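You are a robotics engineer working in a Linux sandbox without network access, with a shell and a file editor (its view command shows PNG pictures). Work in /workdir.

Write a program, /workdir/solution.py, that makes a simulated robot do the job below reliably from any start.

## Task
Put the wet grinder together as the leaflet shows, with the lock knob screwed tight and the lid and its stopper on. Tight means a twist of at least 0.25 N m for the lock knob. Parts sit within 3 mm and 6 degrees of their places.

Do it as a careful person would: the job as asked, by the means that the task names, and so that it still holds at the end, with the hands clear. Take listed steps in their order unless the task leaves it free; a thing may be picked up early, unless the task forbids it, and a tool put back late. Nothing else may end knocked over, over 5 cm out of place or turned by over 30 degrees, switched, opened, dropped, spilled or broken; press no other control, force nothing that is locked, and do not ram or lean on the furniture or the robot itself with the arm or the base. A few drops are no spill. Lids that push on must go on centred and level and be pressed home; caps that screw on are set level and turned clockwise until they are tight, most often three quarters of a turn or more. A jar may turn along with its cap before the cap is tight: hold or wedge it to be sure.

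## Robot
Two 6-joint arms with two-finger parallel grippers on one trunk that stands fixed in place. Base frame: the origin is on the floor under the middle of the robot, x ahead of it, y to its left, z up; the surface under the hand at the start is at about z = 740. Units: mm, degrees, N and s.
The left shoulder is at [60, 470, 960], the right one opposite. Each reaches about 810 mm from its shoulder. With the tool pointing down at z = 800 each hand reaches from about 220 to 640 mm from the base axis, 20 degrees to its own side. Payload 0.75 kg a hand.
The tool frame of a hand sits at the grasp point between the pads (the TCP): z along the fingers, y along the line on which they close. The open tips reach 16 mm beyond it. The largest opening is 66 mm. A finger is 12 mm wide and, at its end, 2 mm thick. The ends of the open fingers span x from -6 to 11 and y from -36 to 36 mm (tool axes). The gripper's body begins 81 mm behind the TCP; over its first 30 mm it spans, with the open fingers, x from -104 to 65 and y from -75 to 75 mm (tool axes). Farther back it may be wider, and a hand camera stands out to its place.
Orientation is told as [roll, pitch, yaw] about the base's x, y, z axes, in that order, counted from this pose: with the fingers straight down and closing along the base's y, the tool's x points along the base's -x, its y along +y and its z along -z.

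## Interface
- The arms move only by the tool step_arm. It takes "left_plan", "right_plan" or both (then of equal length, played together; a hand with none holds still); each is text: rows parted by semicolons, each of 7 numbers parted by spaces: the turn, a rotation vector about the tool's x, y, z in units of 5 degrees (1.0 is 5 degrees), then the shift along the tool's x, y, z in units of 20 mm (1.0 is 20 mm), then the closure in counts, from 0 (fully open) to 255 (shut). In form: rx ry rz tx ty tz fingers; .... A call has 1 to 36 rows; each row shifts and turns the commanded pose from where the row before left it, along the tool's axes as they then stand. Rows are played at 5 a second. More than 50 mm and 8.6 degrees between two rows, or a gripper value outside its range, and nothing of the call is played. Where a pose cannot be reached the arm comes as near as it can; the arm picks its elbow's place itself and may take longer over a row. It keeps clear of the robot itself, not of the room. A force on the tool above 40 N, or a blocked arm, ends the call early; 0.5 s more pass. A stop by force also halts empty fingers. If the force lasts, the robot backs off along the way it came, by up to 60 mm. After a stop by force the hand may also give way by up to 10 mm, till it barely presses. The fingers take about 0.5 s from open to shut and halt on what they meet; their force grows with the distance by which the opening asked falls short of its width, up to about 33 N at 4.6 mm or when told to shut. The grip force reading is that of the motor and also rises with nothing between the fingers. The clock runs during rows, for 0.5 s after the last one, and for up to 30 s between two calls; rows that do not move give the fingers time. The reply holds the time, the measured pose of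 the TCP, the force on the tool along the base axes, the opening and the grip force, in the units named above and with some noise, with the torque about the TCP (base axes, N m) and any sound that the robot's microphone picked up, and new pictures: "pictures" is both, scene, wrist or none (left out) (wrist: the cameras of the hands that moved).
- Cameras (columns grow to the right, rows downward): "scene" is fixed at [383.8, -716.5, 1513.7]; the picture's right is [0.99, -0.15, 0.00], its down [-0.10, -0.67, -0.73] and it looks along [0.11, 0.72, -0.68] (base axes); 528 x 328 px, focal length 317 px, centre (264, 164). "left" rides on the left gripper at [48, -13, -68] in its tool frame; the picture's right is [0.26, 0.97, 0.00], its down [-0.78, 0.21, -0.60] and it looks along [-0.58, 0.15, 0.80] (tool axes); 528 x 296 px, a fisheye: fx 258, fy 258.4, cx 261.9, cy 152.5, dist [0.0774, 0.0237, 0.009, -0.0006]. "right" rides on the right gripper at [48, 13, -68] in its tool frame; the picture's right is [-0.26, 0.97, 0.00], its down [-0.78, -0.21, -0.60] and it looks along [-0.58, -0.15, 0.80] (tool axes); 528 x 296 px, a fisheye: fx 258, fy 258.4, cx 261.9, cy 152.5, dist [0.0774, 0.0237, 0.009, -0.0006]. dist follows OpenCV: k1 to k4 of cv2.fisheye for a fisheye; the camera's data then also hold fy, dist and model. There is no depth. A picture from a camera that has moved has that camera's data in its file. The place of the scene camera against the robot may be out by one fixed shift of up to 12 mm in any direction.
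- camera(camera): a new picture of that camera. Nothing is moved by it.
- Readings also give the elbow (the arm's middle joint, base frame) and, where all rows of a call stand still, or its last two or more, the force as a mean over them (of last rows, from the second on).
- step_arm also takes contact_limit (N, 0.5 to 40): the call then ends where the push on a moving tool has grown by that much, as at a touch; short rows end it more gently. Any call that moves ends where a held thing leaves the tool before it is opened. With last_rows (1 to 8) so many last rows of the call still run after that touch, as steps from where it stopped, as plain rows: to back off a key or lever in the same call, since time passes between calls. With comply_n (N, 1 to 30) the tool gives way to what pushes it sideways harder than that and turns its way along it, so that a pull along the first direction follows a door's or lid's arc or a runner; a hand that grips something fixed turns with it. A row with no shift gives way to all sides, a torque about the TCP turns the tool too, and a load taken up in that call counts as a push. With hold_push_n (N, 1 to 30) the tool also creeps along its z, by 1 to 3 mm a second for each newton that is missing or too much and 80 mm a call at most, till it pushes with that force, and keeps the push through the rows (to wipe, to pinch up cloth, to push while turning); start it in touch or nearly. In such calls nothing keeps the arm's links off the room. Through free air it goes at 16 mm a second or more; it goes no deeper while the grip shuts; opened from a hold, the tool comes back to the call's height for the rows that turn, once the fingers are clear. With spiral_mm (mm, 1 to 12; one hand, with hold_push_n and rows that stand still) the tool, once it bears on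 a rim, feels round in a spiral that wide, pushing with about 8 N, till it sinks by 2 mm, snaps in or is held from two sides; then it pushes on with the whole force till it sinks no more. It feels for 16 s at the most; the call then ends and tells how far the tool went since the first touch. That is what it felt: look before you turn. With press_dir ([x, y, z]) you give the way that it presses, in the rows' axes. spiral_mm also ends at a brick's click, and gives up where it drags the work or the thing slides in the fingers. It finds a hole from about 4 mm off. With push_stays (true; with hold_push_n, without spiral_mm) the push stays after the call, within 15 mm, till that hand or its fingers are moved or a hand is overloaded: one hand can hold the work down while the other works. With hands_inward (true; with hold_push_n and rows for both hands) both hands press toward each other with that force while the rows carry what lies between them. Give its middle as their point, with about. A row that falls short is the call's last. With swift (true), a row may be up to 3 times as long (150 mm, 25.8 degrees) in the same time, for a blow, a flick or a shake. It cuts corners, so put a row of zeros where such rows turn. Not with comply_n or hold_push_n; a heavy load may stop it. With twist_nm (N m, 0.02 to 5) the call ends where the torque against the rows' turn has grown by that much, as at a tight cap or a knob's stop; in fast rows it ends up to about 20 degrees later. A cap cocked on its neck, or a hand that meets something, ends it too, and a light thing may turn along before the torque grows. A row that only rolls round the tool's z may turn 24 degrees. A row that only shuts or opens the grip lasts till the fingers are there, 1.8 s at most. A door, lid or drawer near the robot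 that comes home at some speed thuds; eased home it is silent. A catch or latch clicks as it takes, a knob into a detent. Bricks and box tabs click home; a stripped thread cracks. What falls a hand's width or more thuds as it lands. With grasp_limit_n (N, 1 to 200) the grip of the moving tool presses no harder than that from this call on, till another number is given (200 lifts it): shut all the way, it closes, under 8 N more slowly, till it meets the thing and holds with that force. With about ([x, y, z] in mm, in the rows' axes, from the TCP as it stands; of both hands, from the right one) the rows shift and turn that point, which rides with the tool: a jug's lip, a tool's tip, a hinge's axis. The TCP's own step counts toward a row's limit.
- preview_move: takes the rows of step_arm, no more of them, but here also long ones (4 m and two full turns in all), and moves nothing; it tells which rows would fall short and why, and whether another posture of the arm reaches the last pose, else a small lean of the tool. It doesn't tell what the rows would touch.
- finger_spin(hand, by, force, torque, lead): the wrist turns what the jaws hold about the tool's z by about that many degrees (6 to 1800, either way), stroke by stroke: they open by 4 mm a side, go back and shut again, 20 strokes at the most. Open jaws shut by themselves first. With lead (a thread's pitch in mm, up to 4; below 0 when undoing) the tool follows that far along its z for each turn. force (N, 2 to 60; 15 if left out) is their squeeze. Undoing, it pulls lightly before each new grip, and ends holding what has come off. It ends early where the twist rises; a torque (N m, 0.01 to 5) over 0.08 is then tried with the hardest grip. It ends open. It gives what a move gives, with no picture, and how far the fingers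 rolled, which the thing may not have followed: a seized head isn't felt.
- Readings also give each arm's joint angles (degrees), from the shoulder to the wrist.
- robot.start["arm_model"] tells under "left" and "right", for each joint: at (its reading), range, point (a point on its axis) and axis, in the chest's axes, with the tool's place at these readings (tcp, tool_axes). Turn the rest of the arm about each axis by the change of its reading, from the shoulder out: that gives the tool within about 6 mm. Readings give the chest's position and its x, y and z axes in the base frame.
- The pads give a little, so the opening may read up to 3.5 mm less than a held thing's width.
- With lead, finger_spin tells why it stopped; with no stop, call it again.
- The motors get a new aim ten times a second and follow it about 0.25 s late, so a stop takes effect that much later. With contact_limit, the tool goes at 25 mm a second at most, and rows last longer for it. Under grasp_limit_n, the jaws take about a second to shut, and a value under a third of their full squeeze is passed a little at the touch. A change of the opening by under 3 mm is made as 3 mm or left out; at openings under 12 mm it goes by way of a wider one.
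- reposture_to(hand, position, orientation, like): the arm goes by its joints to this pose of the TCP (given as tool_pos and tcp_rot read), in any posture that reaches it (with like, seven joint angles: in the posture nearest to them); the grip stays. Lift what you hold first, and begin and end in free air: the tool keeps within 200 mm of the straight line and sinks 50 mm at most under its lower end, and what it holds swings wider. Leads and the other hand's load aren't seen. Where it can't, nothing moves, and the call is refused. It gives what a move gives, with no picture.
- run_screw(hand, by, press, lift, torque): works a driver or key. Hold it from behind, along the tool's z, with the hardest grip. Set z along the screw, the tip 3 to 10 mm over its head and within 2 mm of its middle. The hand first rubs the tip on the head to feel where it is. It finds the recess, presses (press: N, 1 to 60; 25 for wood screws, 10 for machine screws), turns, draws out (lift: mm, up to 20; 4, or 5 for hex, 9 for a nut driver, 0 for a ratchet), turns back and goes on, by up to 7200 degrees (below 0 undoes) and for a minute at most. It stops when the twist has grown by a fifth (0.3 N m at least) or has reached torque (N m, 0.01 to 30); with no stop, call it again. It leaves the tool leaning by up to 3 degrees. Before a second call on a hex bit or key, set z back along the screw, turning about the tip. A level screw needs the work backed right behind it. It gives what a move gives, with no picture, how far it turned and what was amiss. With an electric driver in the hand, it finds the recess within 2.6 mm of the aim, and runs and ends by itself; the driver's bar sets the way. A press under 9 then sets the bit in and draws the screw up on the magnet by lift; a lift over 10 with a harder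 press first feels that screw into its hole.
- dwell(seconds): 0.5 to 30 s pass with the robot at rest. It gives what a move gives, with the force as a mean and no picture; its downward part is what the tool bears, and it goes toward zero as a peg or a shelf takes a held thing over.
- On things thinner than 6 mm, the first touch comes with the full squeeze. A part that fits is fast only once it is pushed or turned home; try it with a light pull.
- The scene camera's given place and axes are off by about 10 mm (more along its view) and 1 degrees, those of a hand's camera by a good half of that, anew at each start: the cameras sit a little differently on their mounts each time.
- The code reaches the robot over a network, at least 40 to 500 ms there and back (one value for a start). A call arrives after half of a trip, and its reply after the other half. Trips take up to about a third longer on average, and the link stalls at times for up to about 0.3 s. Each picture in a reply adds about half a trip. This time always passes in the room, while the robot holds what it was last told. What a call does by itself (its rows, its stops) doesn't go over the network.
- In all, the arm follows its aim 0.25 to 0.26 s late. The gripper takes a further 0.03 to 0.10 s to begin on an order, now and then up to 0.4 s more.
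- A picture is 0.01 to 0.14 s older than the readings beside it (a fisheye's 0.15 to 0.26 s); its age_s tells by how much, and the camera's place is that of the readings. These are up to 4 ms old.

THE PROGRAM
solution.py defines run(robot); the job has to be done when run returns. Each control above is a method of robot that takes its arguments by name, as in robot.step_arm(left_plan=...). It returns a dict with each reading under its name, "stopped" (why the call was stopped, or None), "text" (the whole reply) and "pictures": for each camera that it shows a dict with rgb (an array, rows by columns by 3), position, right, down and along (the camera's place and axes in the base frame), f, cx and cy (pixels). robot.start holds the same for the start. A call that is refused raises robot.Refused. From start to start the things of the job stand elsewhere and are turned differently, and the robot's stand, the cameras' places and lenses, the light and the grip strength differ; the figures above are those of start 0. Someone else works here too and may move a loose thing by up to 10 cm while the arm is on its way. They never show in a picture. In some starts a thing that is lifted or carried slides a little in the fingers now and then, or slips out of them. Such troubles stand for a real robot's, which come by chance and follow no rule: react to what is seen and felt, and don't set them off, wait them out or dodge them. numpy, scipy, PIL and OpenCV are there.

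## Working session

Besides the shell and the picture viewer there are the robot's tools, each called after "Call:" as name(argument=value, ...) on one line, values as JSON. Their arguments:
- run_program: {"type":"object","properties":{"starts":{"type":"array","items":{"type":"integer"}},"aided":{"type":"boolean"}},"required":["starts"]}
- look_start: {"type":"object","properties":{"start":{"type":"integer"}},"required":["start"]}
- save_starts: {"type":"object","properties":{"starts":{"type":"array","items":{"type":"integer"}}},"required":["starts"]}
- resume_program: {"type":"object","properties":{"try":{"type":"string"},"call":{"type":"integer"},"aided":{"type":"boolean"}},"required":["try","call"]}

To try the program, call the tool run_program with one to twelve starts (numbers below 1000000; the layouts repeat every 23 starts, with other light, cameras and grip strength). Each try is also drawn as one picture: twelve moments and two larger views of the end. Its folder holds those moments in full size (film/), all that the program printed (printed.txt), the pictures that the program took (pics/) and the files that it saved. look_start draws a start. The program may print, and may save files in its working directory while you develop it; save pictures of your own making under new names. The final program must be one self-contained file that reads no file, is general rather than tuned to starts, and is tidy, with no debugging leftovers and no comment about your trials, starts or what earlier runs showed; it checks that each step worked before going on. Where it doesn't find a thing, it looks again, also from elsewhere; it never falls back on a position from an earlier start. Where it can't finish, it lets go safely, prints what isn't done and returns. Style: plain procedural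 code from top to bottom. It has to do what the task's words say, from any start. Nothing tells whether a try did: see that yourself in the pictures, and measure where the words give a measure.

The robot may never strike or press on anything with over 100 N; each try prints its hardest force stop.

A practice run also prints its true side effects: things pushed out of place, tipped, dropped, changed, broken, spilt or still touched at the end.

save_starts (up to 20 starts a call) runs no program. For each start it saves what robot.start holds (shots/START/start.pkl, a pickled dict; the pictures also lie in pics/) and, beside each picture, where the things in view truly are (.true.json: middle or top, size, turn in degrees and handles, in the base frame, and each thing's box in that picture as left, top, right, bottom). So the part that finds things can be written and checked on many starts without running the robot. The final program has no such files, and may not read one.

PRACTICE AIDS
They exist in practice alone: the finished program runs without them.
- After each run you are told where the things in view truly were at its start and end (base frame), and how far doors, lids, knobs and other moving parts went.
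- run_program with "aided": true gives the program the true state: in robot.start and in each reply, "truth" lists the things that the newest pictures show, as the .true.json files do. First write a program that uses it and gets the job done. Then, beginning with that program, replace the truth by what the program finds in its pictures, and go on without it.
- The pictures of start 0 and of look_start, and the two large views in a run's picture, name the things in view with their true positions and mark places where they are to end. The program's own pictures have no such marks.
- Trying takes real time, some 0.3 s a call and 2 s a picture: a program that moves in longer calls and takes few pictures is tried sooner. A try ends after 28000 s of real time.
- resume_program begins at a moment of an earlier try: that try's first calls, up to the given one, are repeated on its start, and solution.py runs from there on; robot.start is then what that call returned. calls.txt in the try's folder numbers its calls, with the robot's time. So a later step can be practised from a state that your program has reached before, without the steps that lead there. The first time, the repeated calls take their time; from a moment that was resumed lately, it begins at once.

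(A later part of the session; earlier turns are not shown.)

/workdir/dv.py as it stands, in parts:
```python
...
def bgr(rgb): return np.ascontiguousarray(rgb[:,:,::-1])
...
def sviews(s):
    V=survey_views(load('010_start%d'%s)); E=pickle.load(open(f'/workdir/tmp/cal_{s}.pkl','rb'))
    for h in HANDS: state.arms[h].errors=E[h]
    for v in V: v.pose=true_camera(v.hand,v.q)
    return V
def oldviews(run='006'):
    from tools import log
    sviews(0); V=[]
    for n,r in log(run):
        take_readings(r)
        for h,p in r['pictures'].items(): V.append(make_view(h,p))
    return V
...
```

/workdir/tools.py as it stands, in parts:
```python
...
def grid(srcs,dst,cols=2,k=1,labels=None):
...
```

```bash
cd /workdir; cat src/20_motion.py src/30_camera.py
```

```text
# ---------------------------------------------------------------- motion

OPEN, SHUT = 0, 255
FULL_OPENING = 66.0
FRICTION = np.array([0.33, 0.7, 0.33, 0.22, 0.3, 0.42])
SAG = np.array([0.0, -0.4, 0.0, 0.0, -0.1, 0.0])


def read_pose(reply, hand):
    turn = Rotation.from_euler("xyz", reply[hand + "_tcp_rot"], degrees=True).as_matrix()
    return frame(reply[hand + "_tool_pos"], turn @ np.diag([-1.0, 1.0, -1.0]))


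def picture_pose(picture):
    u, _, v = np.linalg.svd(np.array([picture["right"], picture["down"], picture["along"]], float).T)
    return frame(picture["position"], u @ v)


def take_readings(reply):
    for hand, arm in state.arms.items():
        arm.q = inverse(hand, read_pose(reply, hand), reply[hand + "_joint angles"][5] < 0)
        arm.opening = reply[hand + "_opening"]
        arm.force = np.array(reply[hand + "_ft_force"], float)
        arm.torque = np.array(reply[hand + "_wrist_torque"], float)
    return reply


def begin(robot):
    state.robot = robot
    state.arms, state.poses, state.held, state.done = {}, {}, {}, []
    for hand in HANDS:
        mount = inv(read_pose(robot.start, hand)) @ picture_pose(robot.start["pictures"][hand])
        state.arms[hand] = SimpleNamespace(errors=np.zeros(18), mount=mount, grip=OPEN)
    take_readings(robot.start)
    for arm in state.arms.values():
        arm.aim, arm.sag = arm.q.copy(), SAG.copy()


def row_text(steps, grips):
    return "; ".join(" ".join("%.5f" % v for v in np.r_[s[3:] / 5, s[:3] / 20]) + " %d" % g
                     for s, g in zip(steps, grips))


def play(paths, **options):
    """Sends the arms' aims along equally long lists of joint angles, one row each."""
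    count = len(next(iter(paths.values())))
    for first in range(0, count, 36):
        plans = {}
        for hand, path in paths.items():
            arm = state.arms[hand]
            poses = [forward(hand, q) for q in [arm.aim] + list(path[first:first + 36])]
            steps = [untwist(inv(a) @ b) for a, b in zip(poses, poses[1:])]
            plans[hand + "_plan"] = row_text(steps, [arm.grip] * len(steps))
            arm.aim = np.array(path[first:first + 36][-1])
        reply = take_readings(state.robot.step_arm(**plans, **options))
        if reply["stopped"]:
            for hand in paths:
                state.arms[hand].aim = state.arms[hand].q.copy()
            break
    return reply


def timed(hand, corners, pace=1.0):
    """Rows along a chain of joint angles, eased in and out, within the limits for one row."""
    dense = [corners[0]]
    for a, b in zip(corners, corners[1:]):
        dense += list(np.linspace(a, b, int(np.abs(b - a).max() / 4) + 2)[1:])
    dense = np.array(dense)
    poses = [forward(hand, q) for q in dense]
    steps = np.array([untwist(inv(a) @ b) for a, b in zip(poses, poses[1:])])
    cost = np.max([norm(steps[:, :3]) / 40, norm(steps[:, 3:]) / 7.5, np.abs(np.diff(dense, axis=0)).max(1) / 8], 0)
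    along = np.r_[0, np.cumsum(cost / pace + 1e-6)]
    count = int(np.ceil(along[-1] + 1.2 * min(1.0, along[-1] / 2)))
    speed = np.minimum(1.0, 0.4 * np.minimum(np.arange(count) + 1, count - np.arange(count)) + 0.1)
    marks = np.cumsum(speed) / speed.sum() * along[-1]
    return list(np.array([np.interp(marks, along, column) for column in dense.T]).T)


def follow(hand, path, **options):
    """Takes the arm along joint angles, aiming ahead of them by what the joints' friction holds back."""
    arm = state.arms[hand]
    lead, aims = np.clip(arm.aim - arm.q - arm.sag, -FRICTION, FRICTION), []
    for before, q in zip([arm.q] + list(path), path):
        lead = np.clip(lead + 5 * (q - before), -FRICTION, FRICTION)
        aims.append(q + arm.sag + lead)
    moved = np.abs(path[-1] - arm.q) > 0.4
    reply = play({hand: timed_again(hand, aims)}, **options)
    if not reply["stopped"] and not options:
        arm.sag += 0.5 * (arm.aim - arm.q - lead - arm.sag) * moved
    return reply


def timed_again(hand, aims):
    """Splits any row that has become too long."""
    rows, last = [], state.arms[hand].aim
    for q in aims:
        step = untwist(inv(forward(hand, last)) @ forward(hand, q))
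        count = int(max(norm(step[:3]) / 47, norm(step[3:]) / 8.3)) + 1
        rows += list(np.linspace(last, q, count + 1)[1:])
        last = q
    return rows


def straight(hand, start, goal):
    """Joint angles along the tool's straight way between two poses."""
    step = untwist(inv(start) @ goal)
    count = int(max(norm(step[:3]) / 12, norm(step[3:]) / 5)) + 2
    return [joints_for(hand, blend(start, goal, share)) for share in np.linspace(0, 1, count)]


def glide(hand, goal, pace=0.5, **options):
    return follow(hand, timed(hand, straight(hand, tool_pose(hand), goal), pace), **options)


def jacobian(hand, q, point):
    """Shift of a point that rides with the tool, and the tool's turn, per degree of each joint."""
    pose = true_tool(hand, q)
    moved = [true_tool(hand, q + step) for step in np.eye(6) * 0.01]
    return 100 * np.array([np.r_[apply(m, point) - apply(pose, point), untwist(m @ inv(pose))[3:]] for m in moved]).T


def settle(hand, goal, point=(0, 0, 0), tolerance=(0.6, 0.6, 1.5), tries=8):
    """Brings a point of the tool to its place, moving as few of the sticking joints as it can."""
    arm = state.arms[hand]
    scale = np.r_[tolerance, 1.2, 1.2, 1.2]
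    choices = [np.flatnonzero([n >> j & 1 for j in range(6)]) for n in range(1, 64)]
    for attempt in range(tries + 1):
        pose = tool_pose(hand)
        miss = np.r_[apply(goal, point) - apply(pose, point), untwist(goal @ inv(pose))[3:]] / scale
        if max(norm(miss[:2]), np.abs(miss).max()) < 1 or attempt == tries:
            return miss * scale
        slopes = jacobian(hand, arm.q, point) / scale[:, None]
        best = None
        for joints in choices:
            change = np.linalg.lstsq(slopes[:, joints], miss, rcond=None)[0]
            cost = np.sum((slopes[:, joints] @ change - miss) ** 2) + np.sum((0.06 * slopes[:, joints]) ** 2)
            if best is None or cost < best[0]:
                best = cost, joints, change
        aim = arm.aim.copy()
        for j, change in zip(*best[1:]):
            sign = np.sign(change)
            ahead = arm.q[j] + arm.sag[j] + change + 0.8 * sign * FRICTION[j]
            aim[j] = sign * max(sign * ahead, sign * aim[j] + 0.6 * abs(change))
        play({hand: timed_again(hand, [aim])})


def hold_still(hand, rows=1, **options):
    return play({hand: [state.arms[hand].aim] * rows}, **options)


def set_grip(hand, closure, **options):
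    state.arms[hand].grip = int(closure)
    return hold_still(hand, 3, **options)


def closure_for(opening):
    return int(np.clip(round(255 * (1 - opening / FULL_OPENING)), OPEN, SHUT))


# ---------------------------------------------------------------- cameras

def make_view(hand, picture):
    """A hand camera's picture with the joint angles at which it was taken."""
    arm = state.arms[hand]
    q = inverse(hand, picture_pose(picture) @ inv(arm.mount), arm.q[4] < 0)
    return SimpleNamespace(hand=hand, q=q, pose=true_camera(hand, q), rgb=picture["rgb"],
                           focal=np.array([picture["f"], picture["fy"]]), dist=np.array(picture["dist"]),
                           centre=np.array([picture["cx"], picture["cy"]]),
                           hands={h: (q if h == hand else a.q, a.opening) for h, a in state.arms.items()},
                           held={h: (name, grasp.copy()) for h, (name, grasp) in state.held.items()})


def project(view, points):
    """Pixels of points given in the base frame."""
    p = (np.asarray(points, float) - view.pose[:3, 3]) @ view.pose[:3, :3]
    r = norm(p[..., :2]) + 1e-9
    t = np.arctan2(r, p[..., 2])
    bent = t * np.polyval(np.r_[view.dist[::-1], 1.0], np.minimum(t * t, 2.0))
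    return p[..., :2] * (bent / r)[..., None] * view.focal + view.centre


def camera_rays(view, pixels):
    """Unit rays in the camera's own frame."""
    p = (np.asarray(pixels, float) - view.centre) / view.focal
    r = norm(p) + 1e-9
    t = np.linspace(0, 1.4, 300)
    t = np.interp(r, t * np.polyval(np.r_[view.dist[::-1], 1.0], t * t), t)
    return np.concatenate([p * (np.sin(t) / r)[..., None], np.cos(t)[..., None]], -1)


def rays(view, pixels):
    return camera_rays(view, pixels) @ view.pose[:3, :3].T


def in_picture(view, pixels, border=2.0):
    height, width = view.rgb.shape[:2]
    return ((pixels >= border) & (pixels <= np.array([width, height]) - 1 - border)).all(-1)


def sample(image, pixels):
    """Interpolated picture values at any array of pixels."""
    flat = np.asarray(pixels, np.float32).reshape(-1, 2)
    padded = np.zeros((len(flat) // 1024 * 1024 + 1024, 2), np.float32)
    padded[:len(flat)] = flat
    values = cv2.remap(image, padded.reshape(-1, 1024, 2), None, cv2.INTER_LINEAR, borderMode=cv2.BORDER_REPLICATE)
    return values.reshape((-1,) + image.shape[2:])[:len(flat)].reshape(np.shape(pixels)[:-1] + image.shape[2:])


def finger_corners(side, opening):
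    """Corners of one wedge-shaped finger in the tool frame."""
    sections = ((16, -2, 4, 0, 1.5), (-45, -28, 24, 1.5, 28), (-75, -28, 20, 3, 30))
    return np.array([[x, side * (opening / 2 + y), z] for z, x0, x1, y0, y1 in sections
                     for x in (x0, x1) for y in (y0, y1)], float)


def finger_mask(view, margin):
    """True where the camera's own fingers may cover the picture."""
    mask = np.zeros(view.rgb.shape[:2], np.uint8)
    tool = view.pose @ inv(lens(view.hand))
    for side in (-1, 1):
        corners = apply(tool, finger_corners(side, view.hands[view.hand][1])).reshape(3, 4, 3)
        cuts = [np.linspace(a, b, 10) for a, b in zip(corners, corners[1:])]
        cuts = project(view, np.concatenate(cuts))
        for a, b in zip(cuts, cuts[1:]):
            cv2.fillConvexPoly(mask, cv2.convexHull(np.r_[a, b].round().astype(np.int32)), 1)
    return cv2.dilate(mask, cv2.getStructuringElement(cv2.MORPH_ELLIPSE, (2 * margin + 1,) * 2)) > 0
```

```bash
cd /workdir; cat src/35_calibration.py src/dev.py dv.py build.sh; cat runs/010_start0/solution.py | tail -80
```

```text
# ---------------------------------------------------------------- self-calibration

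ERROR_SIZES = np.array([1.5, 1.5, 1.5, 2, 2, 3, 4, 4, 4, 1, 1, 0.4, 1.5, 1.5, 1.5, 0.4, 0.7, 0.05])


def features(view):
    gray = cv2.cvtColor(view.rgb, cv2.COLOR_RGB2GRAY)
    sift = cv2.SIFT_create(1200, contrastThreshold=0.012, enable_precise_upscale=True)
    keys, words = sift.detectAndCompute(gray, (~finger_mask(view, 12)).astype(np.uint8))
    if len(keys) < 2:
        return np.zeros((0, 3)), np.zeros((0, 128), np.float32)
    return camera_rays(view, np.array([k.pt for k in keys])), np.sqrt(words / (words.sum(1, keepdims=True) + 1e-6))


def closest(origin_a, ray_a, origin_b, ray_b):
    """How far along two rays they pass each other."""
    base, dot = origin_b - origin_a, (ray_a * ray_b).sum(-1)
    a, b = (base * ray_a).sum(-1), (base * ray_b).sum(-1)
    return (a - dot * b) / (1 - dot ** 2 + 1e-9), (dot * a - b) / (1 - dot ** 2 + 1e-9)


def match_views(views, found, gate):
    """Pairs of rays to one point that agree with the camera poses within gate (radians)."""
    pairs = []
    for i, a in enumerate(views):
        for j, b in enumerate(views[:i]):
            (own_a, words_a), (own_b, words_b) = found[i], found[j]
            if min(len(own_a), len(own_b)) < 8 or angle(a.pose[:3, 2], b.pose[:3, 2]) > 100:
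                continue
            ray_a, ray_b = own_a @ a.pose[:3, :3].T, own_b @ b.pose[:3, :3].T
            planes = unit(np.cross(b.pose[:3, 3] - a.pose[:3, 3], ray_a))
            likeness = (words_a @ words_b.T) * (np.abs(planes.astype(np.float32) @ ray_b.T.astype(np.float32)) < gate)
            rows, best = np.arange(len(own_a)), likeness.argmax(1)
            first, mutual = likeness[rows, best], likeness.argmax(0)[best] == rows
            likeness[rows, best] = 0
            far_a, far_b = closest(a.pose[:3, 3], ray_a, b.pose[:3, 3], ray_b[best])
            good = mutual & (first > 0.88) & (1 - first < 0.55 * (1 - likeness.max(1)))
            good &= (np.minimum(far_a, far_b) > 60) & (np.maximum(far_a, far_b) < 1500)
            if good.sum() >= 6:
                pairs += [np.r_[i, j, own_a[k], own_b[best[k]], 0] for k in rows[good][:120]]
    return np.array(pairs).reshape(-1, 9)


def is_wood(rgb):
    r, g, b = np.moveaxis(np.asarray(rgb, np.float32) + 1, -1, 0)
    return (r > 1.12 * g) & (r < 2.0 * g) & (g > 1.12 * b) & (g > 40)


def match_table(views):
    """Pairs of rays to one spot of the table's grain, found by laying the pictures flat on the table."""
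    x, y = np.meshgrid(np.arange(200.0, 950), np.arange(-750.0, 750), indexing="ij")
    plane = np.stack([x, y, np.full_like(x, TABLE)], -1)
    flats = []
    for view in views:
        coarse = project(view, plane[::10, ::10]).astype(np.float32)
        grid = np.stack(np.meshgrid(np.arange(x.shape[1]), np.arange(x.shape[0])), -1).astype(np.float32) / 10
        pixels = cv2.remap(coarse, grid, None, cv2.INTER_LINEAR, borderValue=(-99, -99))
        smooth = cv2.GaussianBlur(view.rgb, (0, 0), 1)
        wood = cv2.erode((is_wood(smooth) & ~finger_mask(view, 6)).astype(np.uint8), np.ones((5, 5), np.uint8))
        usable = cv2.remap(wood, pixels, None, cv2.INTER_NEAREST)
        usable &= cv2.resize((norm(plane[::10, ::10] - view.pose[:3, 3]) < 1.7 * (view.pose[2, 3] - TABLE)).astype(np.uint8), x.shape[::-1])
        gray = np.log(cv2.remap(view.rgb[..., 1].astype(np.float32), pixels, None, cv2.INTER_CUBIC) .clip(0) + 5)
        grain = cv2.GaussianBlur(gray, (0, 0), 1.5) - cv2.GaussianBlur(gray, (0, 0), 5)
        flats.append((grain.astype(np.float16), cv2.erode(usable, np.ones((45, 45), np.uint8))[::25, ::25] > 0))
    pairs = []
    for i, a in enumerate(views):
        for j, b in enumerate(views[:i]):
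            for u, v in 25 * np.argwhere(flats[i][1] & flats[j][1]):
                if min(u, v) < 26 or u > x.shape[0] - 27 or v > x.shape[1] - 27:
                    continue
                score = cv2.matchTemplate(flats[j][0][u - 26:u + 27, v - 26:v + 27].astype(np.float32),
                                          flats[i][0][u - 20:u + 21, v - 20:v + 21].astype(np.float32), cv2.TM_CCOEFF_NORMED)
                m, n = np.unravel_index(score.argmax(), score.shape)
                if score[m, n] < 0.8 or min(m, n) == 0 or max(m, n) == 12:
                    continue
                s = score[m - 1:m + 2, n - 1:n + 2]
                curve = np.array([[s[0, 1] + s[2, 1] - 2 * s[1, 1], (s[2, 2] + s[0, 0] - s[0, 2] - s[2, 0]) / 4],
                                  [0, s[1, 0] + s[1, 2] - 2 * s[1, 1]]])
                curve[1, 0] = curve[0, 1]
                if np.linalg.eigvalsh(curve).max() > -0.002:
                    continue
                step = np.array([m - 6, n - 6]) - np.linalg.solve(curve, [s[2, 1] - s[0, 1], s[1, 2] - s[1, 0]]) / 2
                pairs.append(np.r_[i, j, unit(apply(inv(a.pose), plane[u, v])), unit(apply(inv(b.pose), plane[u, v] + np.r_[step, 0])), 1])
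    return np.array(pairs).reshape(-1, 9)


def pair_misses(poses, pairs):
    """In pixels: how far paired rays miss each other, and for the table's grain how far they meet off the table."""
    a, b = poses[pairs[:, 0].astype(int)], poses[pairs[:, 1].astype(int)]
    ray_a, ray_b = np.einsum("nij,nj->ni", a[:, :3, :3], pairs[:, 2:5]), np.einsum("nij,nj->ni", b[:, :3, :3], pairs[:, 5:8])
    base = unit(b[:, :3, 3] - a[:, :3, 3])
    cross_a, cross_b = np.cross(base, ray_a), np.cross(base, ray_b)
    apart = 260 * (cross_a * ray_b).sum(1) / np.hypot(norm(cross_a), norm(cross_b))
    wood = pairs[:, 8] > 0
    spots = [p[wood, :2, 3] + r[wood, :2] * ((TABLE - p[wood, 2, 3]) / r[wood, 2])[:, None] for p, r in ((a, ray_a), (b, ray_b))]
    return np.r_[apart[~wood], ((spots[0] - spots[1]) * [0.25, 0.5]).ravel()]


def adjust(views, pairs, scales):
    """Fits both arms' errors to the pairs; returns the share of pairs that then agree."""
    errors = np.concatenate([state.arms[hand].errors for hand in HANDS])
    prior = np.tile(0.5 / ERROR_SIZES, 2) ** 2

    def misses(values):
        return pair_misses(np.array([true_camera(v.hand, v.q, values.reshape(2, -1)[HANDS.index(v.hand)]) for v in views]), pairs)

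    for k, scale in enumerate(scales):
        miss = misses(errors)
        if k % 3 == 0:
            slopes = np.array([(misses(errors + step) - miss) / 0.01 for step in np.eye(36) * 0.01]).T
        weighted = slopes.T / (1 + (miss / scale) ** 2) ** 2 / max(1.0, scale) ** 2
        errors -= np.linalg.solve(weighted @ slopes + np.diag(prior), weighted @ miss + prior * errors)
    for hand, values in zip(HANDS, errors.reshape(2, -1)):
        state.arms[hand].errors = values
    for view in views:
        view.pose = true_camera(view.hand, view.q)
    return float((np.abs(miss) < 1).mean())


def calibrate(views):
    found = [features(view) for view in views]
    adjust(views, match_views(views, found, 0.15), np.geomspace(25, 1.5, 12))
    pairs = match_views(views, found, 0.015)
    adjust(views, pairs, np.geomspace(3, 1, 6))
    grain = match_table(views)
    return adjust(views, np.r_[pairs, grain], np.geomspace(3, 0.8, 9)), len(pairs), len(grain)


import pickle, time, os, sys
np.set_printoptions(precision=2, suppress=True, linewidth=200)
def dlog(name, **kw):
    with open('log.pkl','ab') as f: pickle.dump((name, kw), f)
class Spy:
    def __init__(s, robot): s.r=robot; s.start=robot.start; s.Refused=robot.Refused; s.n=0; s.truth={}; s.note(robot.start); dlog('start',reply=robot.start)
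    def note(s,r):
        for t in r.get('truth',[]) or []: s.truth.setdefault(t['name'],[]).append(t)
    def __getattr__(s, k):
        f=getattr(s.r,k)
        def g(**kw):
            r=f(**kw); s.n+=1; s.note(r); s.last=r
            dlog(k, n=s.n, args=kw, reply=dict(r), aims={h:a.aim.copy() for h,a in state.arms.items()})
            return r
        return g
"offline helpers: replay logs with the source modules"
import glob, pickle, sys, time, os
_src=''.join(open(f).read() for f in sorted(glob.glob('/workdir/src/[0-9]*.py')))
open('/workdir/tmp/_all.py','w').write(_src)
exec(compile(_src,'/workdir/tmp/_all.py','exec'))
from tools import grid
np.set_printoptions(precision=2, suppress=True, linewidth=200)
def load(run):
    d=glob.glob(f'/workdir/runs/{run}') or glob.glob(f'/workdir/runs/{run}*'); f=open(d[0]+'/log.pkl','rb'); L=[]
    while True:
        try: L.append(pickle.load(f))
        except Exception: return L
def restart(L):
    begin(SimpleNamespace(start=L[0][1]['reply']))
def bgr(rgb): return np.ascontiguousarray(rgb[:,:,::-1])
def survey_views(L):
    restart(L); V=[]
    for n,k in L[1:]:
        r=k['reply']
        if 'left_tool_pos' in r: take_readings(r)
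        for h,p in (r.get('pictures') or {}).items():
            if h!='scene': V.append(make_view(h,p))
    return V
def sviews(s):
    V=survey_views(load('010_start%d'%s)); E=pickle.load(open(f'/workdir/tmp/cal_{s}.pkl','rb'))
    for h in HANDS: state.arms[h].errors=E[h]
    for v in V: v.pose=true_camera(v.hand,v.q)
    return V
def oldviews(run='006'):
    from tools import log
    sviews(0); V=[]
    for n,r in log(run):
        take_readings(r)
        for h,p in r['pictures'].items(): V.append(make_view(h,p))
    return V
def rect(v,o,u,w,hw,hh,k=2,gridmm=20,gamma=1):
    a,b=np.meshgrid(np.arange(-hw*k,hw*k+1)/k,-np.arange(-hh*k,hh*k+1)/k)
    X=np.array(o)+a[...,None]*np.array(u)+b[...,None]*np.array(w); uv=project(v,X).astype(np.float32)
    im=cv2.remap(bgr(v.rgb),uv,None,cv2.INTER_CUBIC)
    if gamma!=1: im=(255*(im/255.)**gamma).astype(np.uint8)
    ov=im.copy()
    for x in range(-(hw//gridmm)*gridmm,hw+1,gridmm):
        cv2.line(ov,((x+hw)*k,0),((x+hw)*k,2*hh*k),(255,255,0),1); cv2.putText(im,str(x),((x+hw)*k+2,2*hh*k-3),0,.35,(0,255,255),1)
    for y in range(-(hh//gridmm)*gridmm,hh+1,gridmm):
        cv2.line(ov,(0,(hh-y)*k),(2*hw*k,(hh-y)*k),(255,255,0),1); cv2.putText(im,str(y),(2,(hh-y)*k-2),0,.35,(0,255,255),1)
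    return cv2.addWeighted(im,.7,ov,.3,0)
import json
def truth(s):
    T={}
    for c in('scene','left','right'):
        for t in json.load(open(f'/workdir/shots/{s}/pics/000_{c}.true.json'))['things']: T.setdefault(t['name'],{})[tuple(t['centre'])]=t
    return {k:list(v.values()) for k,v in T.items()}
#!/bin/bash
cd /workdir; cat src/[0-9]*.py src/dev.py ${1:-/tmp/main.py} > solution.py; python3 -c "import ast;ast.parse(open('solution.py').read())"; wc -l solution.py


def row_text(steps, grips):
    return "; ".join(" ".join("%.5f" % v for v in np.r_[s[3:] / 5, s[:3] / 20]) + " %d" % g
                     for s, g in zip(steps, grips))


def play(paths, **options):
    """Sends the arms' aims along equally long lists of joint angles, one row each."""
    count = len(next(iter(paths.values())))
    for first in range(0, count, 36):
        plans = {}
        for hand, path in paths.items():
            arm = state.arms[hand]
            poses = [forward(hand, q) for q in [arm.aim] + list(path[first:first + 36])]
            steps = [untwist(inv(a) @ b) for a, b in zip(poses, poses[1:])]
            plans[hand + "_plan"] = row_text(steps, [arm.grip] * len(steps))
            arm.aim = np.array(path[first:first + 36][-1])
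        reply = take_readings(state.robot.step_arm(**plans, **options))
        if reply["stopped"]:
            for hand in paths:
                state.arms[hand].aim = state.arms[hand].q.copy()
            break
    return reply


def timed(hand, corners, pace=1.0):
    """Rows along a chain of joint angles, eased in and out, within the limits for one row."""
    dense = [corners[0]]
    for a, b in zip(corners, corners[1:]):
        dense += list(np.linspace(a, b, int(np.abs(b - a).max() / 4) + 2)[1:])
    dense = np.array(dense)
    poses = [forward(hand, q) for q in dense]
    steps = np.array([untwist(inv(a) @ b) for a, b in zip(poses, poses[1:])])
    cost = np.max([norm(steps[:, :3]) / 40, norm(steps[:, 3:]) / 7.5, np.abs(np.diff(dense, axis=0)).max(1) / 8], 0)
    along = np.r_[0, np.cumsum(cost / pace + 1e-6)]
    count = int(np.ceil(along[-1] + 1.2 * min(1.0, along[-1] / 2)))
    speed = np.minimum(1.0, 0.4 * np.minimum(np.arange(count) + 1, count - np.arange(count)) + 0.1)
    marks = np.cumsum(speed) / speed.sum() * along[-1]
    return list(np.array([np.interp(marks, along, column) for column in dense.T]).T)


import pickle, time, os, sys
np.set_printoptions(precision=2, suppress=True, linewidth=200)
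def dlog(name, **kw):
    with open('log.pkl','ab') as f: pickle.dump((name, kw), f)
class Spy:
    def __init__(s, robot): s.r=robot; s.start=robot.start; s.Refused=robot.Refused; s.n=0; s.truth={}; s.note(robot.start); dlog('start',reply=robot.start)
    def note(s,r):
        for t in r.get('truth',[]) or []: s.truth.setdefault(t['name'],[]).append(t)
    def __getattr__(s, k):
        f=getattr(s.r,k)
        def g(**kw):
            r=f(**kw); s.n+=1; s.note(r); s.last=r
            dlog(k, n=s.n, args=kw, reply=dict(r), aims={h:a.aim.copy() for h,a in state.arms.items()})
            return r
        return g
SURVEY = {
    LEFT: [((300, 330, 1090), 0, 5, 0), ((330, 520, 980), -10, 10, 60), ((330, 540, 940), 30, 25, 140), ((480, 440, 1000), 35, 20, 70),
           ((520, 440, 960), -35, 35, -20), ((620, 380, 960), -30, 50, -110), ((450, 400, 1000), 0, 0, -160), ((380, 330, 1060), -40, 25, -130),
           ((420, 200, 1090), 20, 10, -60), ((480, 180, 1080), 30, 45, 10), ((440, 60, 1080), -10, 35, 60), ((330, 170, 1090), 0, 5, 20)],
    RIGHT: [((300, -330, 1050), 0, 5, 0), ((330, -520, 960), 10, 10, -60), ((330, -500, 920), -30, 25, -140), ((480, -420, 960), -35, 20, -70),
            ((520, -420, 920), 35, 35, 20), ((620, -340, 940), 30, 50, 110), ((450, -350, 960), 0, 0, 160), ((380, -300, 1000), 40, 25, 130),
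            ((520, -240, 1040), -20, 10, 60), ((620, -220, 1020), -10, 45, -10), ((440, -200, 1050), 10, 25, -60), ((330, -240, 1060), 0, 5, -20)],
}
def run(robot):
    t0=time.time()
    begin(Spy(robot))
    for k in range(12):
        paths={}
        for hand in HANDS:
            p,az,lean,spin=SURVEY[hand][k]
            q=joints_for(hand,pointing(p,bearing(hand,p)+az,lean,spin))
            paths[hand]=timed(hand,[state.arms[hand].aim,q])
        n=max(map(len,paths.values()))
        r=play({h:p+[p[-1]]*(n-len(p)) for h,p in paths.items()})
        if r['stopped']: print(k,r['stopped'])
        r=play({h:[p[-1]]*2 for h,p in paths.items()},pictures='wrist')
    print('time',time.time()-t0,time.process_time(),r['t'])
```

View /workdir/start0/pics/000_scene.png

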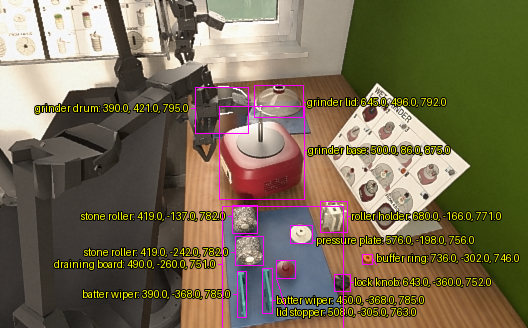

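```bash
cd /workdir; ls start0 start0/pics pics tmp | head -150; cat shots/0/pics/000_scene.true.json | head -c 5000; cat tools.py
```

```text
pics:

start0:
pics

start0/pics:
000_left.json
000_left.png
000_right.json
000_right.png
000_scene.json
000_scene.png

tmp:
_all.py
a.png
b.png
c.png
cal_0.pkl
cal_1.pkl
cal_14.pkl
cal_15.pkl
cal_2.pkl
cal_21.pkl
cal_23.pkl
cal_3.pkl
cal_4.pkl
cal_5.pkl
cal_6.pkl
cal_8.pkl
kba_007_start0.pkl
kba_007_start23.pkl
sfm_007_start0.pkl
sfm_007_start23.pkl
{"time_s": 0.0, "things": [{"name": "grinder base", "centre": [500.0, 86.0, 875.0], "size": [248.0, 252.0, 270.0], "yaw": -76.0, "tilt": 0, "foot_top_z": [740.0, 1009.0], "box": [219, 106, 304, 199]}, {"name": "grinder drum", "centre": [390.0, 421.0, 795.0], "size": [213.0, 213.0, 95.0], "yaw": 86.0, "tilt": 0, "foot_top_z": [748.0, 843.0], "box": [195, 87, 248, 133]}, {"name": "roller holder", "centre": [680.0, -166.0, 771.0], "size": [63.0, 63.0, 62.0], "yaw": 92.0, "tilt": 0, "foot_top_z": [740.0, 802.0], "box": [320, 201, 347, 232]}, {"name": "stone roller", "centre": [419.0, -137.0, 782.0], "size": [67.0, 68.0, 68.0], "yaw": -90.0, "tilt": 6, "foot_top_z": [744.0, 819.0], "box": [232, 205, 257, 233]}, {"name": "batter wiper", "centre": [390.0, -368.0, 785.0], "size": [78.0, 18.0, 74.0], "yaw": -90.0, "tilt": 0, "foot_top_z": [748.0, 822.0], "box": [237, 271, 246, 317]}, {"name": "stone roller", "centre": [419.0, -242.0, 782.0], "size": [67.0, 68.0, 68.0], "yaw": -90.0, "tilt": 6, "foot_top_z": [744.0, 819.0], "box": [235, 236, 263, 265]}, {"name": "batter wiper", "centre": [450.0, -368.0, 785.0], "size": [78.0, 18.0, 74.0], "yaw": -90.0, "tilt": 0, "foot_top_z": [748.0, 822.0], "box": [262, 268, 272, 313]}, {"name": "pressure plate", "centre": [576.0, -198.0, 756.0], "size": [62.0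, 62.0, 16.0], "yaw": 180.0, "tilt": 0, "foot_top_z": [748.0, 764.0], "box": [290, 225, 312, 243]}, {"name": "buffer ring", "centre": [736.0, -302.0, 746.0], "size": [24.0, 23.0, 12.0], "yaw": -155.0, "tilt": 0, "foot_top_z": [740.0, 752.0], "box": [362, 254, 372, 264]}, {"name": "grinder lid", "centre": [645.0, 496.0, 792.0], "size": [216.0, 216.0, 88.0], "yaw": 73.0, "tilt": 0, "foot_top_z": [748.0, 836.0], "box": [254, 85, 303, 117]}, {"name": "lid stopper", "centre": [508.0, -305.0, 763.0], "size": [48.0, 48.0, 30.0], "yaw": 90.0, "tilt": 0, "foot_top_z": [748.0, 778.0], "box": [276, 260, 295, 278]}, {"name": "lock knob", "centre": [643.0, -360.0, 752.0], "size": [38.0, 38.0, 24.0], "yaw": 77.0, "tilt": 0, "foot_top_z": [740.0, 764.0], "box": [334, 274, 350, 291]}, {"name": "draining board", "centre": [490.0, -260.0, 751.0], "size": [330.0, 270.0, 22.0], "yaw": -90.0, "tilt": 0, "foot_top_z": [740.0, 762.0], "box": [222, 206, 343, 328]}]}import cv2, numpy as np, json, sys
def up(src,dst,k=3,crop=None):
    im=cv2.imread(src)
    if crop: x0,y0,x1,y1=crop; im=im[y0:y1,x0:x1]
    cv2.imwrite(dst,cv2.resize(im,None,fx=k,fy=k,interpolation=cv2.INTER_CUBIC))
def grid(srcs,dst,cols=2,k=1,labels=None):
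    ims=[cv2.imread(s) if isinstance(s,str) else s for s in srcs]
    ims=[cv2.resize(i,None,fx=k,fy=k,interpolation=cv2.INTER_CUBIC if k>=1 else cv2.INTER_AREA) for i in ims]
    h=max(i.shape[0] for i in ims); w=max(i.shape[1] for i in ims)
    rows=(len(ims)+cols-1)//cols
    G=np.zeros((rows*h,cols*w,3),np.uint8)
    for n,i in enumerate(ims):
        i=i.copy()
        lab=labels[n] if labels else (srcs[n].split('/')[-1] if isinstance(srcs[n],str) else str(n))
        cv2.putText(i,str(lab),(3,14),0,0.5,(0,0,0),3); cv2.putText(i,str(lab),(3,14),0,0.5,(0,255,255),1)
        G[n//cols*h:n//cols*h+i.shape[0],n%cols*w:n%cols*w+i.shape[1]]=i
    cv2.imwrite(dst,G)
import pickle,glob
def log(run):
    d=glob.glob(f'/workdir/runs/{run}*')[0]
    f=open(d+'/log.pkl','rb'); L=[]
    while True:
        try: x=pickle.load(f)
        except EOFError: return L
        if isinstance(x,list): return x
        L.append(x)
def bgr(p): return np.ascontiguousarray(p['rgb'][:,:,::-1])
def sheet(L,names,dst='tmp/a.png',cols=3,k=1,crop=None,flip=False):
    ims=[];labs=[]
    for i,(n,r) in enumerate(L):
        if n in names or i in names:
            for c,p in r.get('pictures',{}).items():
                im=bgr(p)
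                if crop: im=im[crop[1]:crop[3],crop[0]:crop[2]]
                ims.append(im[::-1,::-1] if flip else im); labs.append(f'{i} {n} {c}')
    grid(ims,dst,cols,k,labs)
```

```bash
cd /workdir; cat > /tmp/a.py <<'E'
exec(open('/workdir/dv.py').read())
V=sviews(0)
grid([bgr(v.rgb) for v in V[0::2]],'tmp/a.png',3,1)
grid([bgr(v.rgb) for v in V[1::2]],'tmp/b.png',3,1)
E
python3 /tmp/a.py
```

```text
(no output)
```

View /workdir/tmp/a.png

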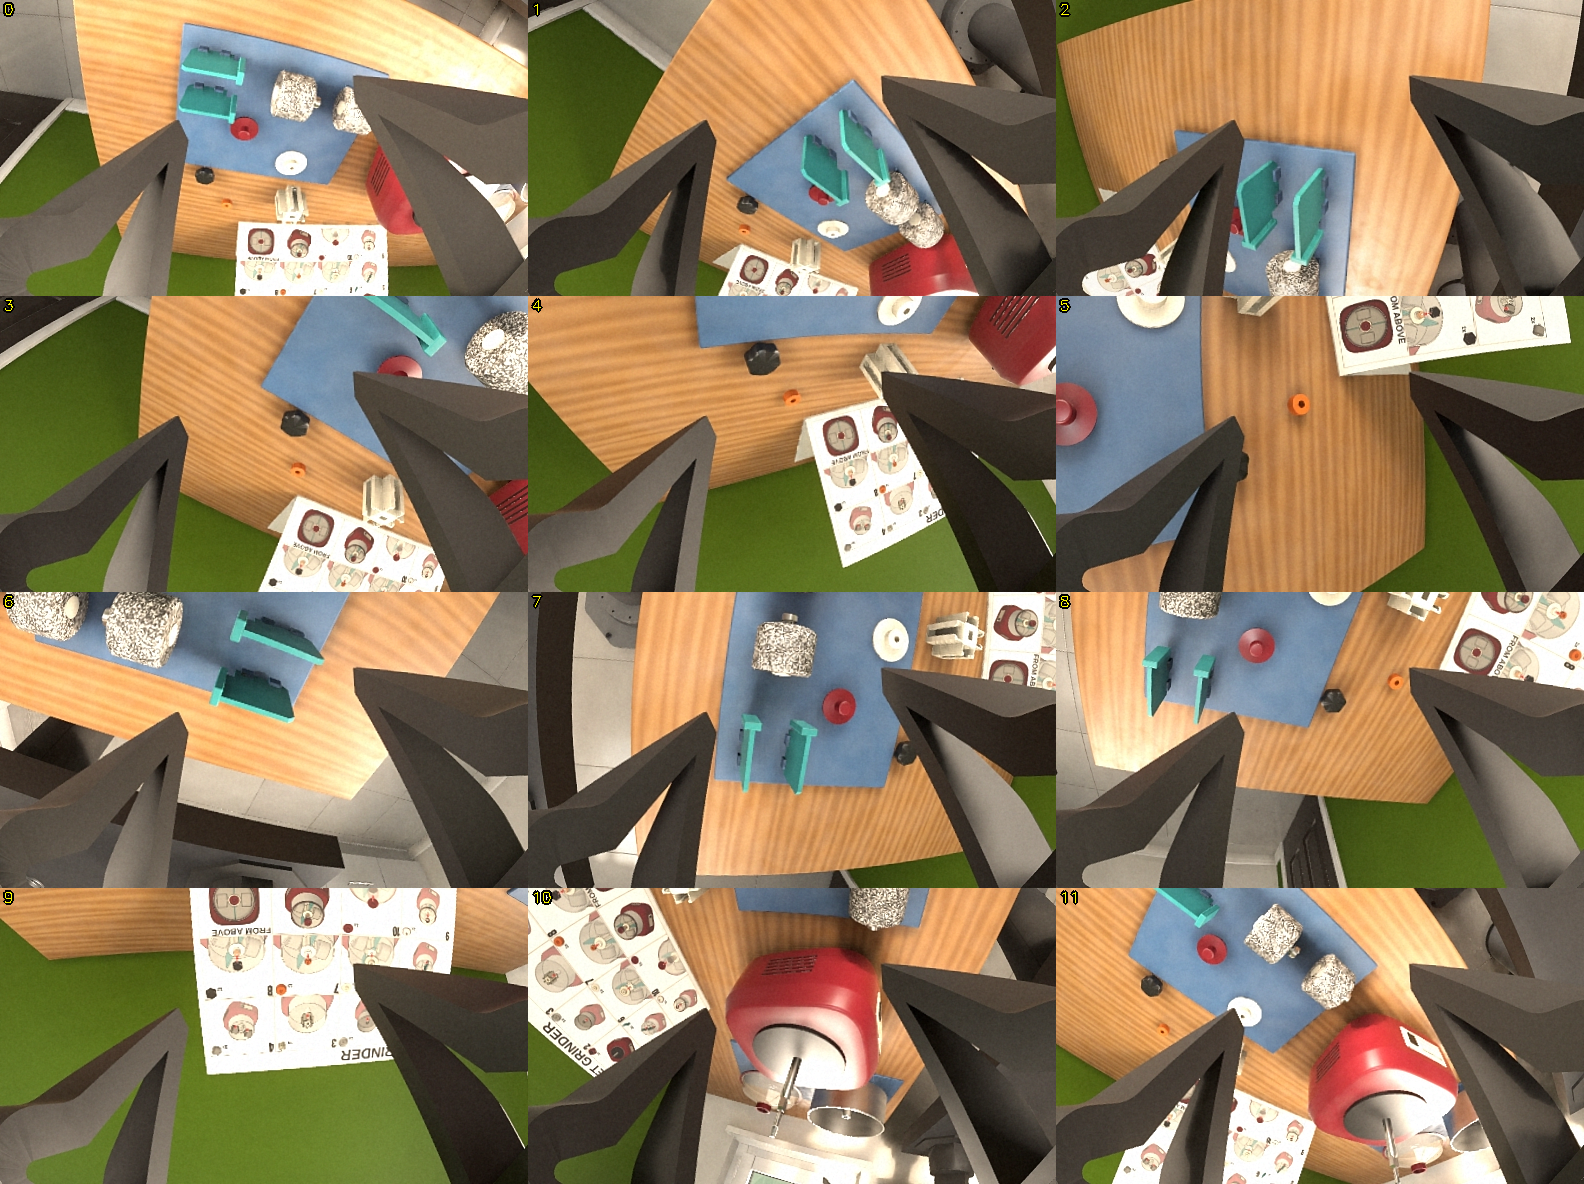

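View /workdir/tmp/b.png

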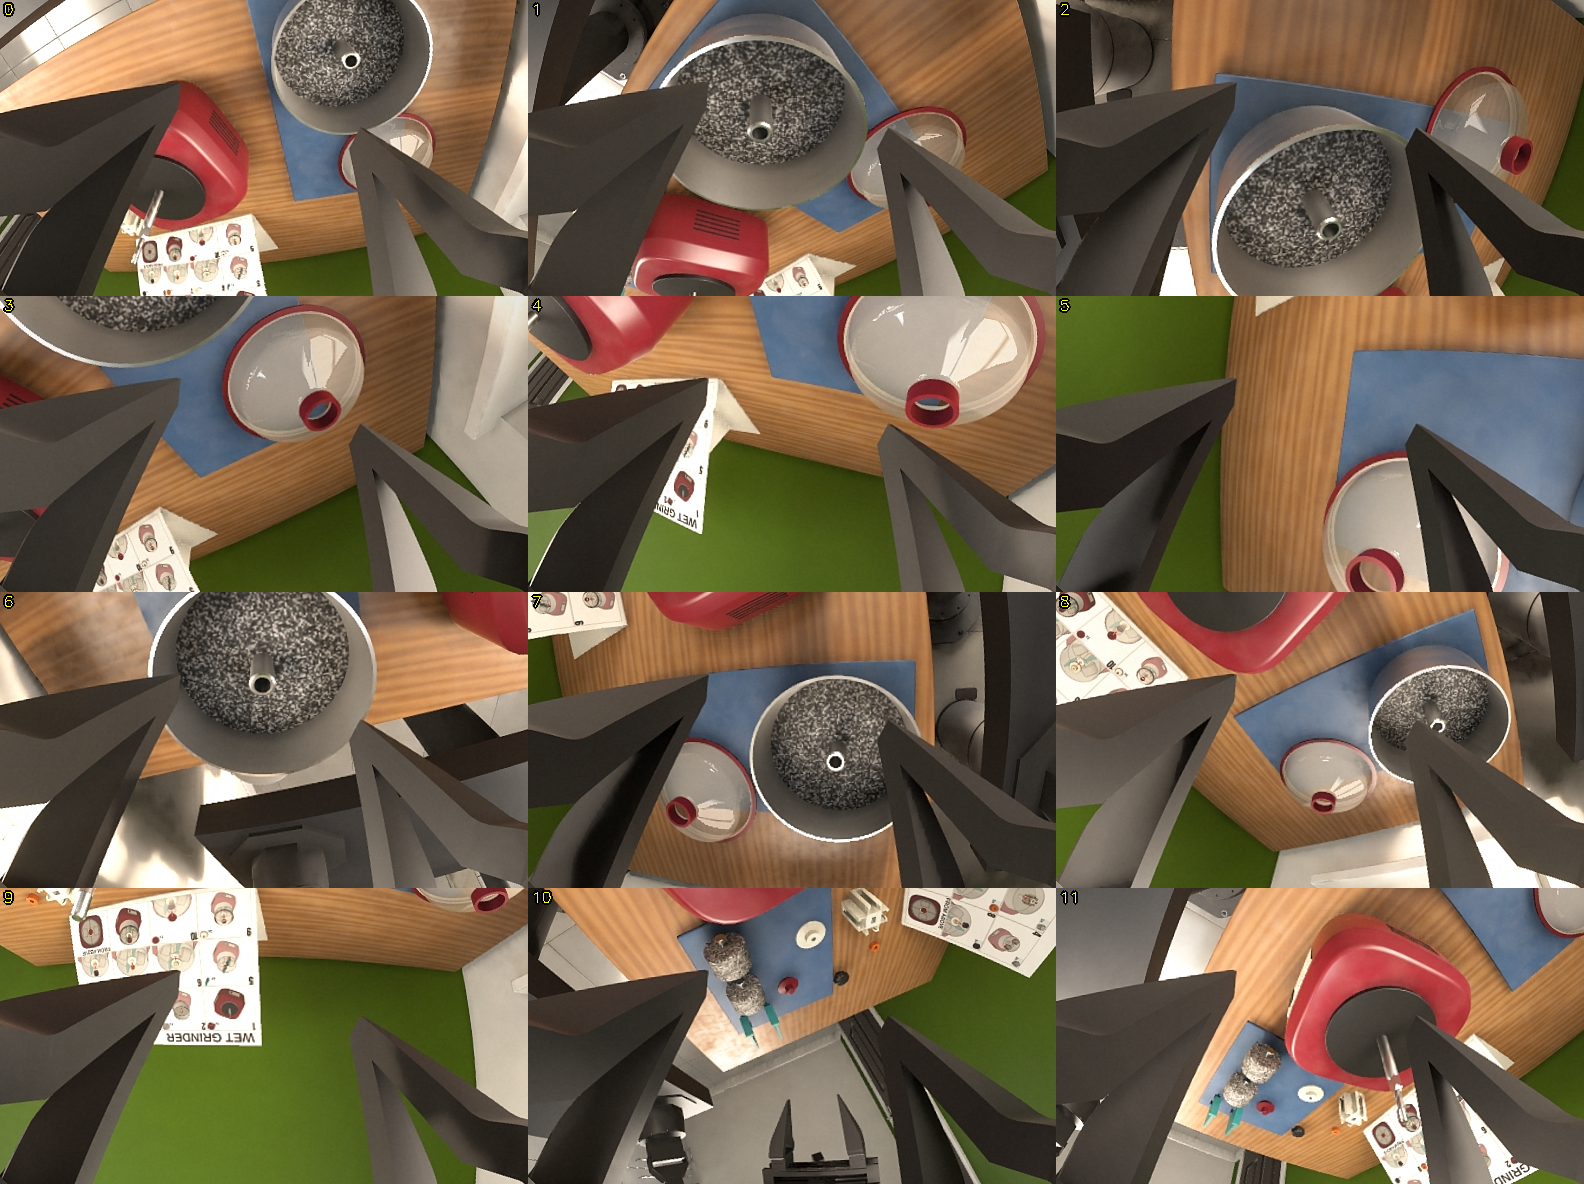

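```bash
cd /workdir; cat > /tmp/a.py <<'E'
exec(open('/workdir/dv.py').read())
V=oldviews()
grid([bgr(V[i].rgb) for i in (44,45,46,47,48,49,50,52,53,54,55,56)],'tmp/a.png',3,1,labels=(44,45,46,47,48,49,50,52,53,54,55,56))
grid([bgr(V[i].rgb) for i in (0,2,4,6,8,10,12,14,16,18,20,22,24,26,28,29,31,33,37,39,41)],'tmp/b.png',3,1,labels=(0,2,4,6,8,10,12,14,16,18,20,22,24,26,28,29,31,33,37,39,41))
E
python3 /tmp/a.py
```

```text
(no output)
```

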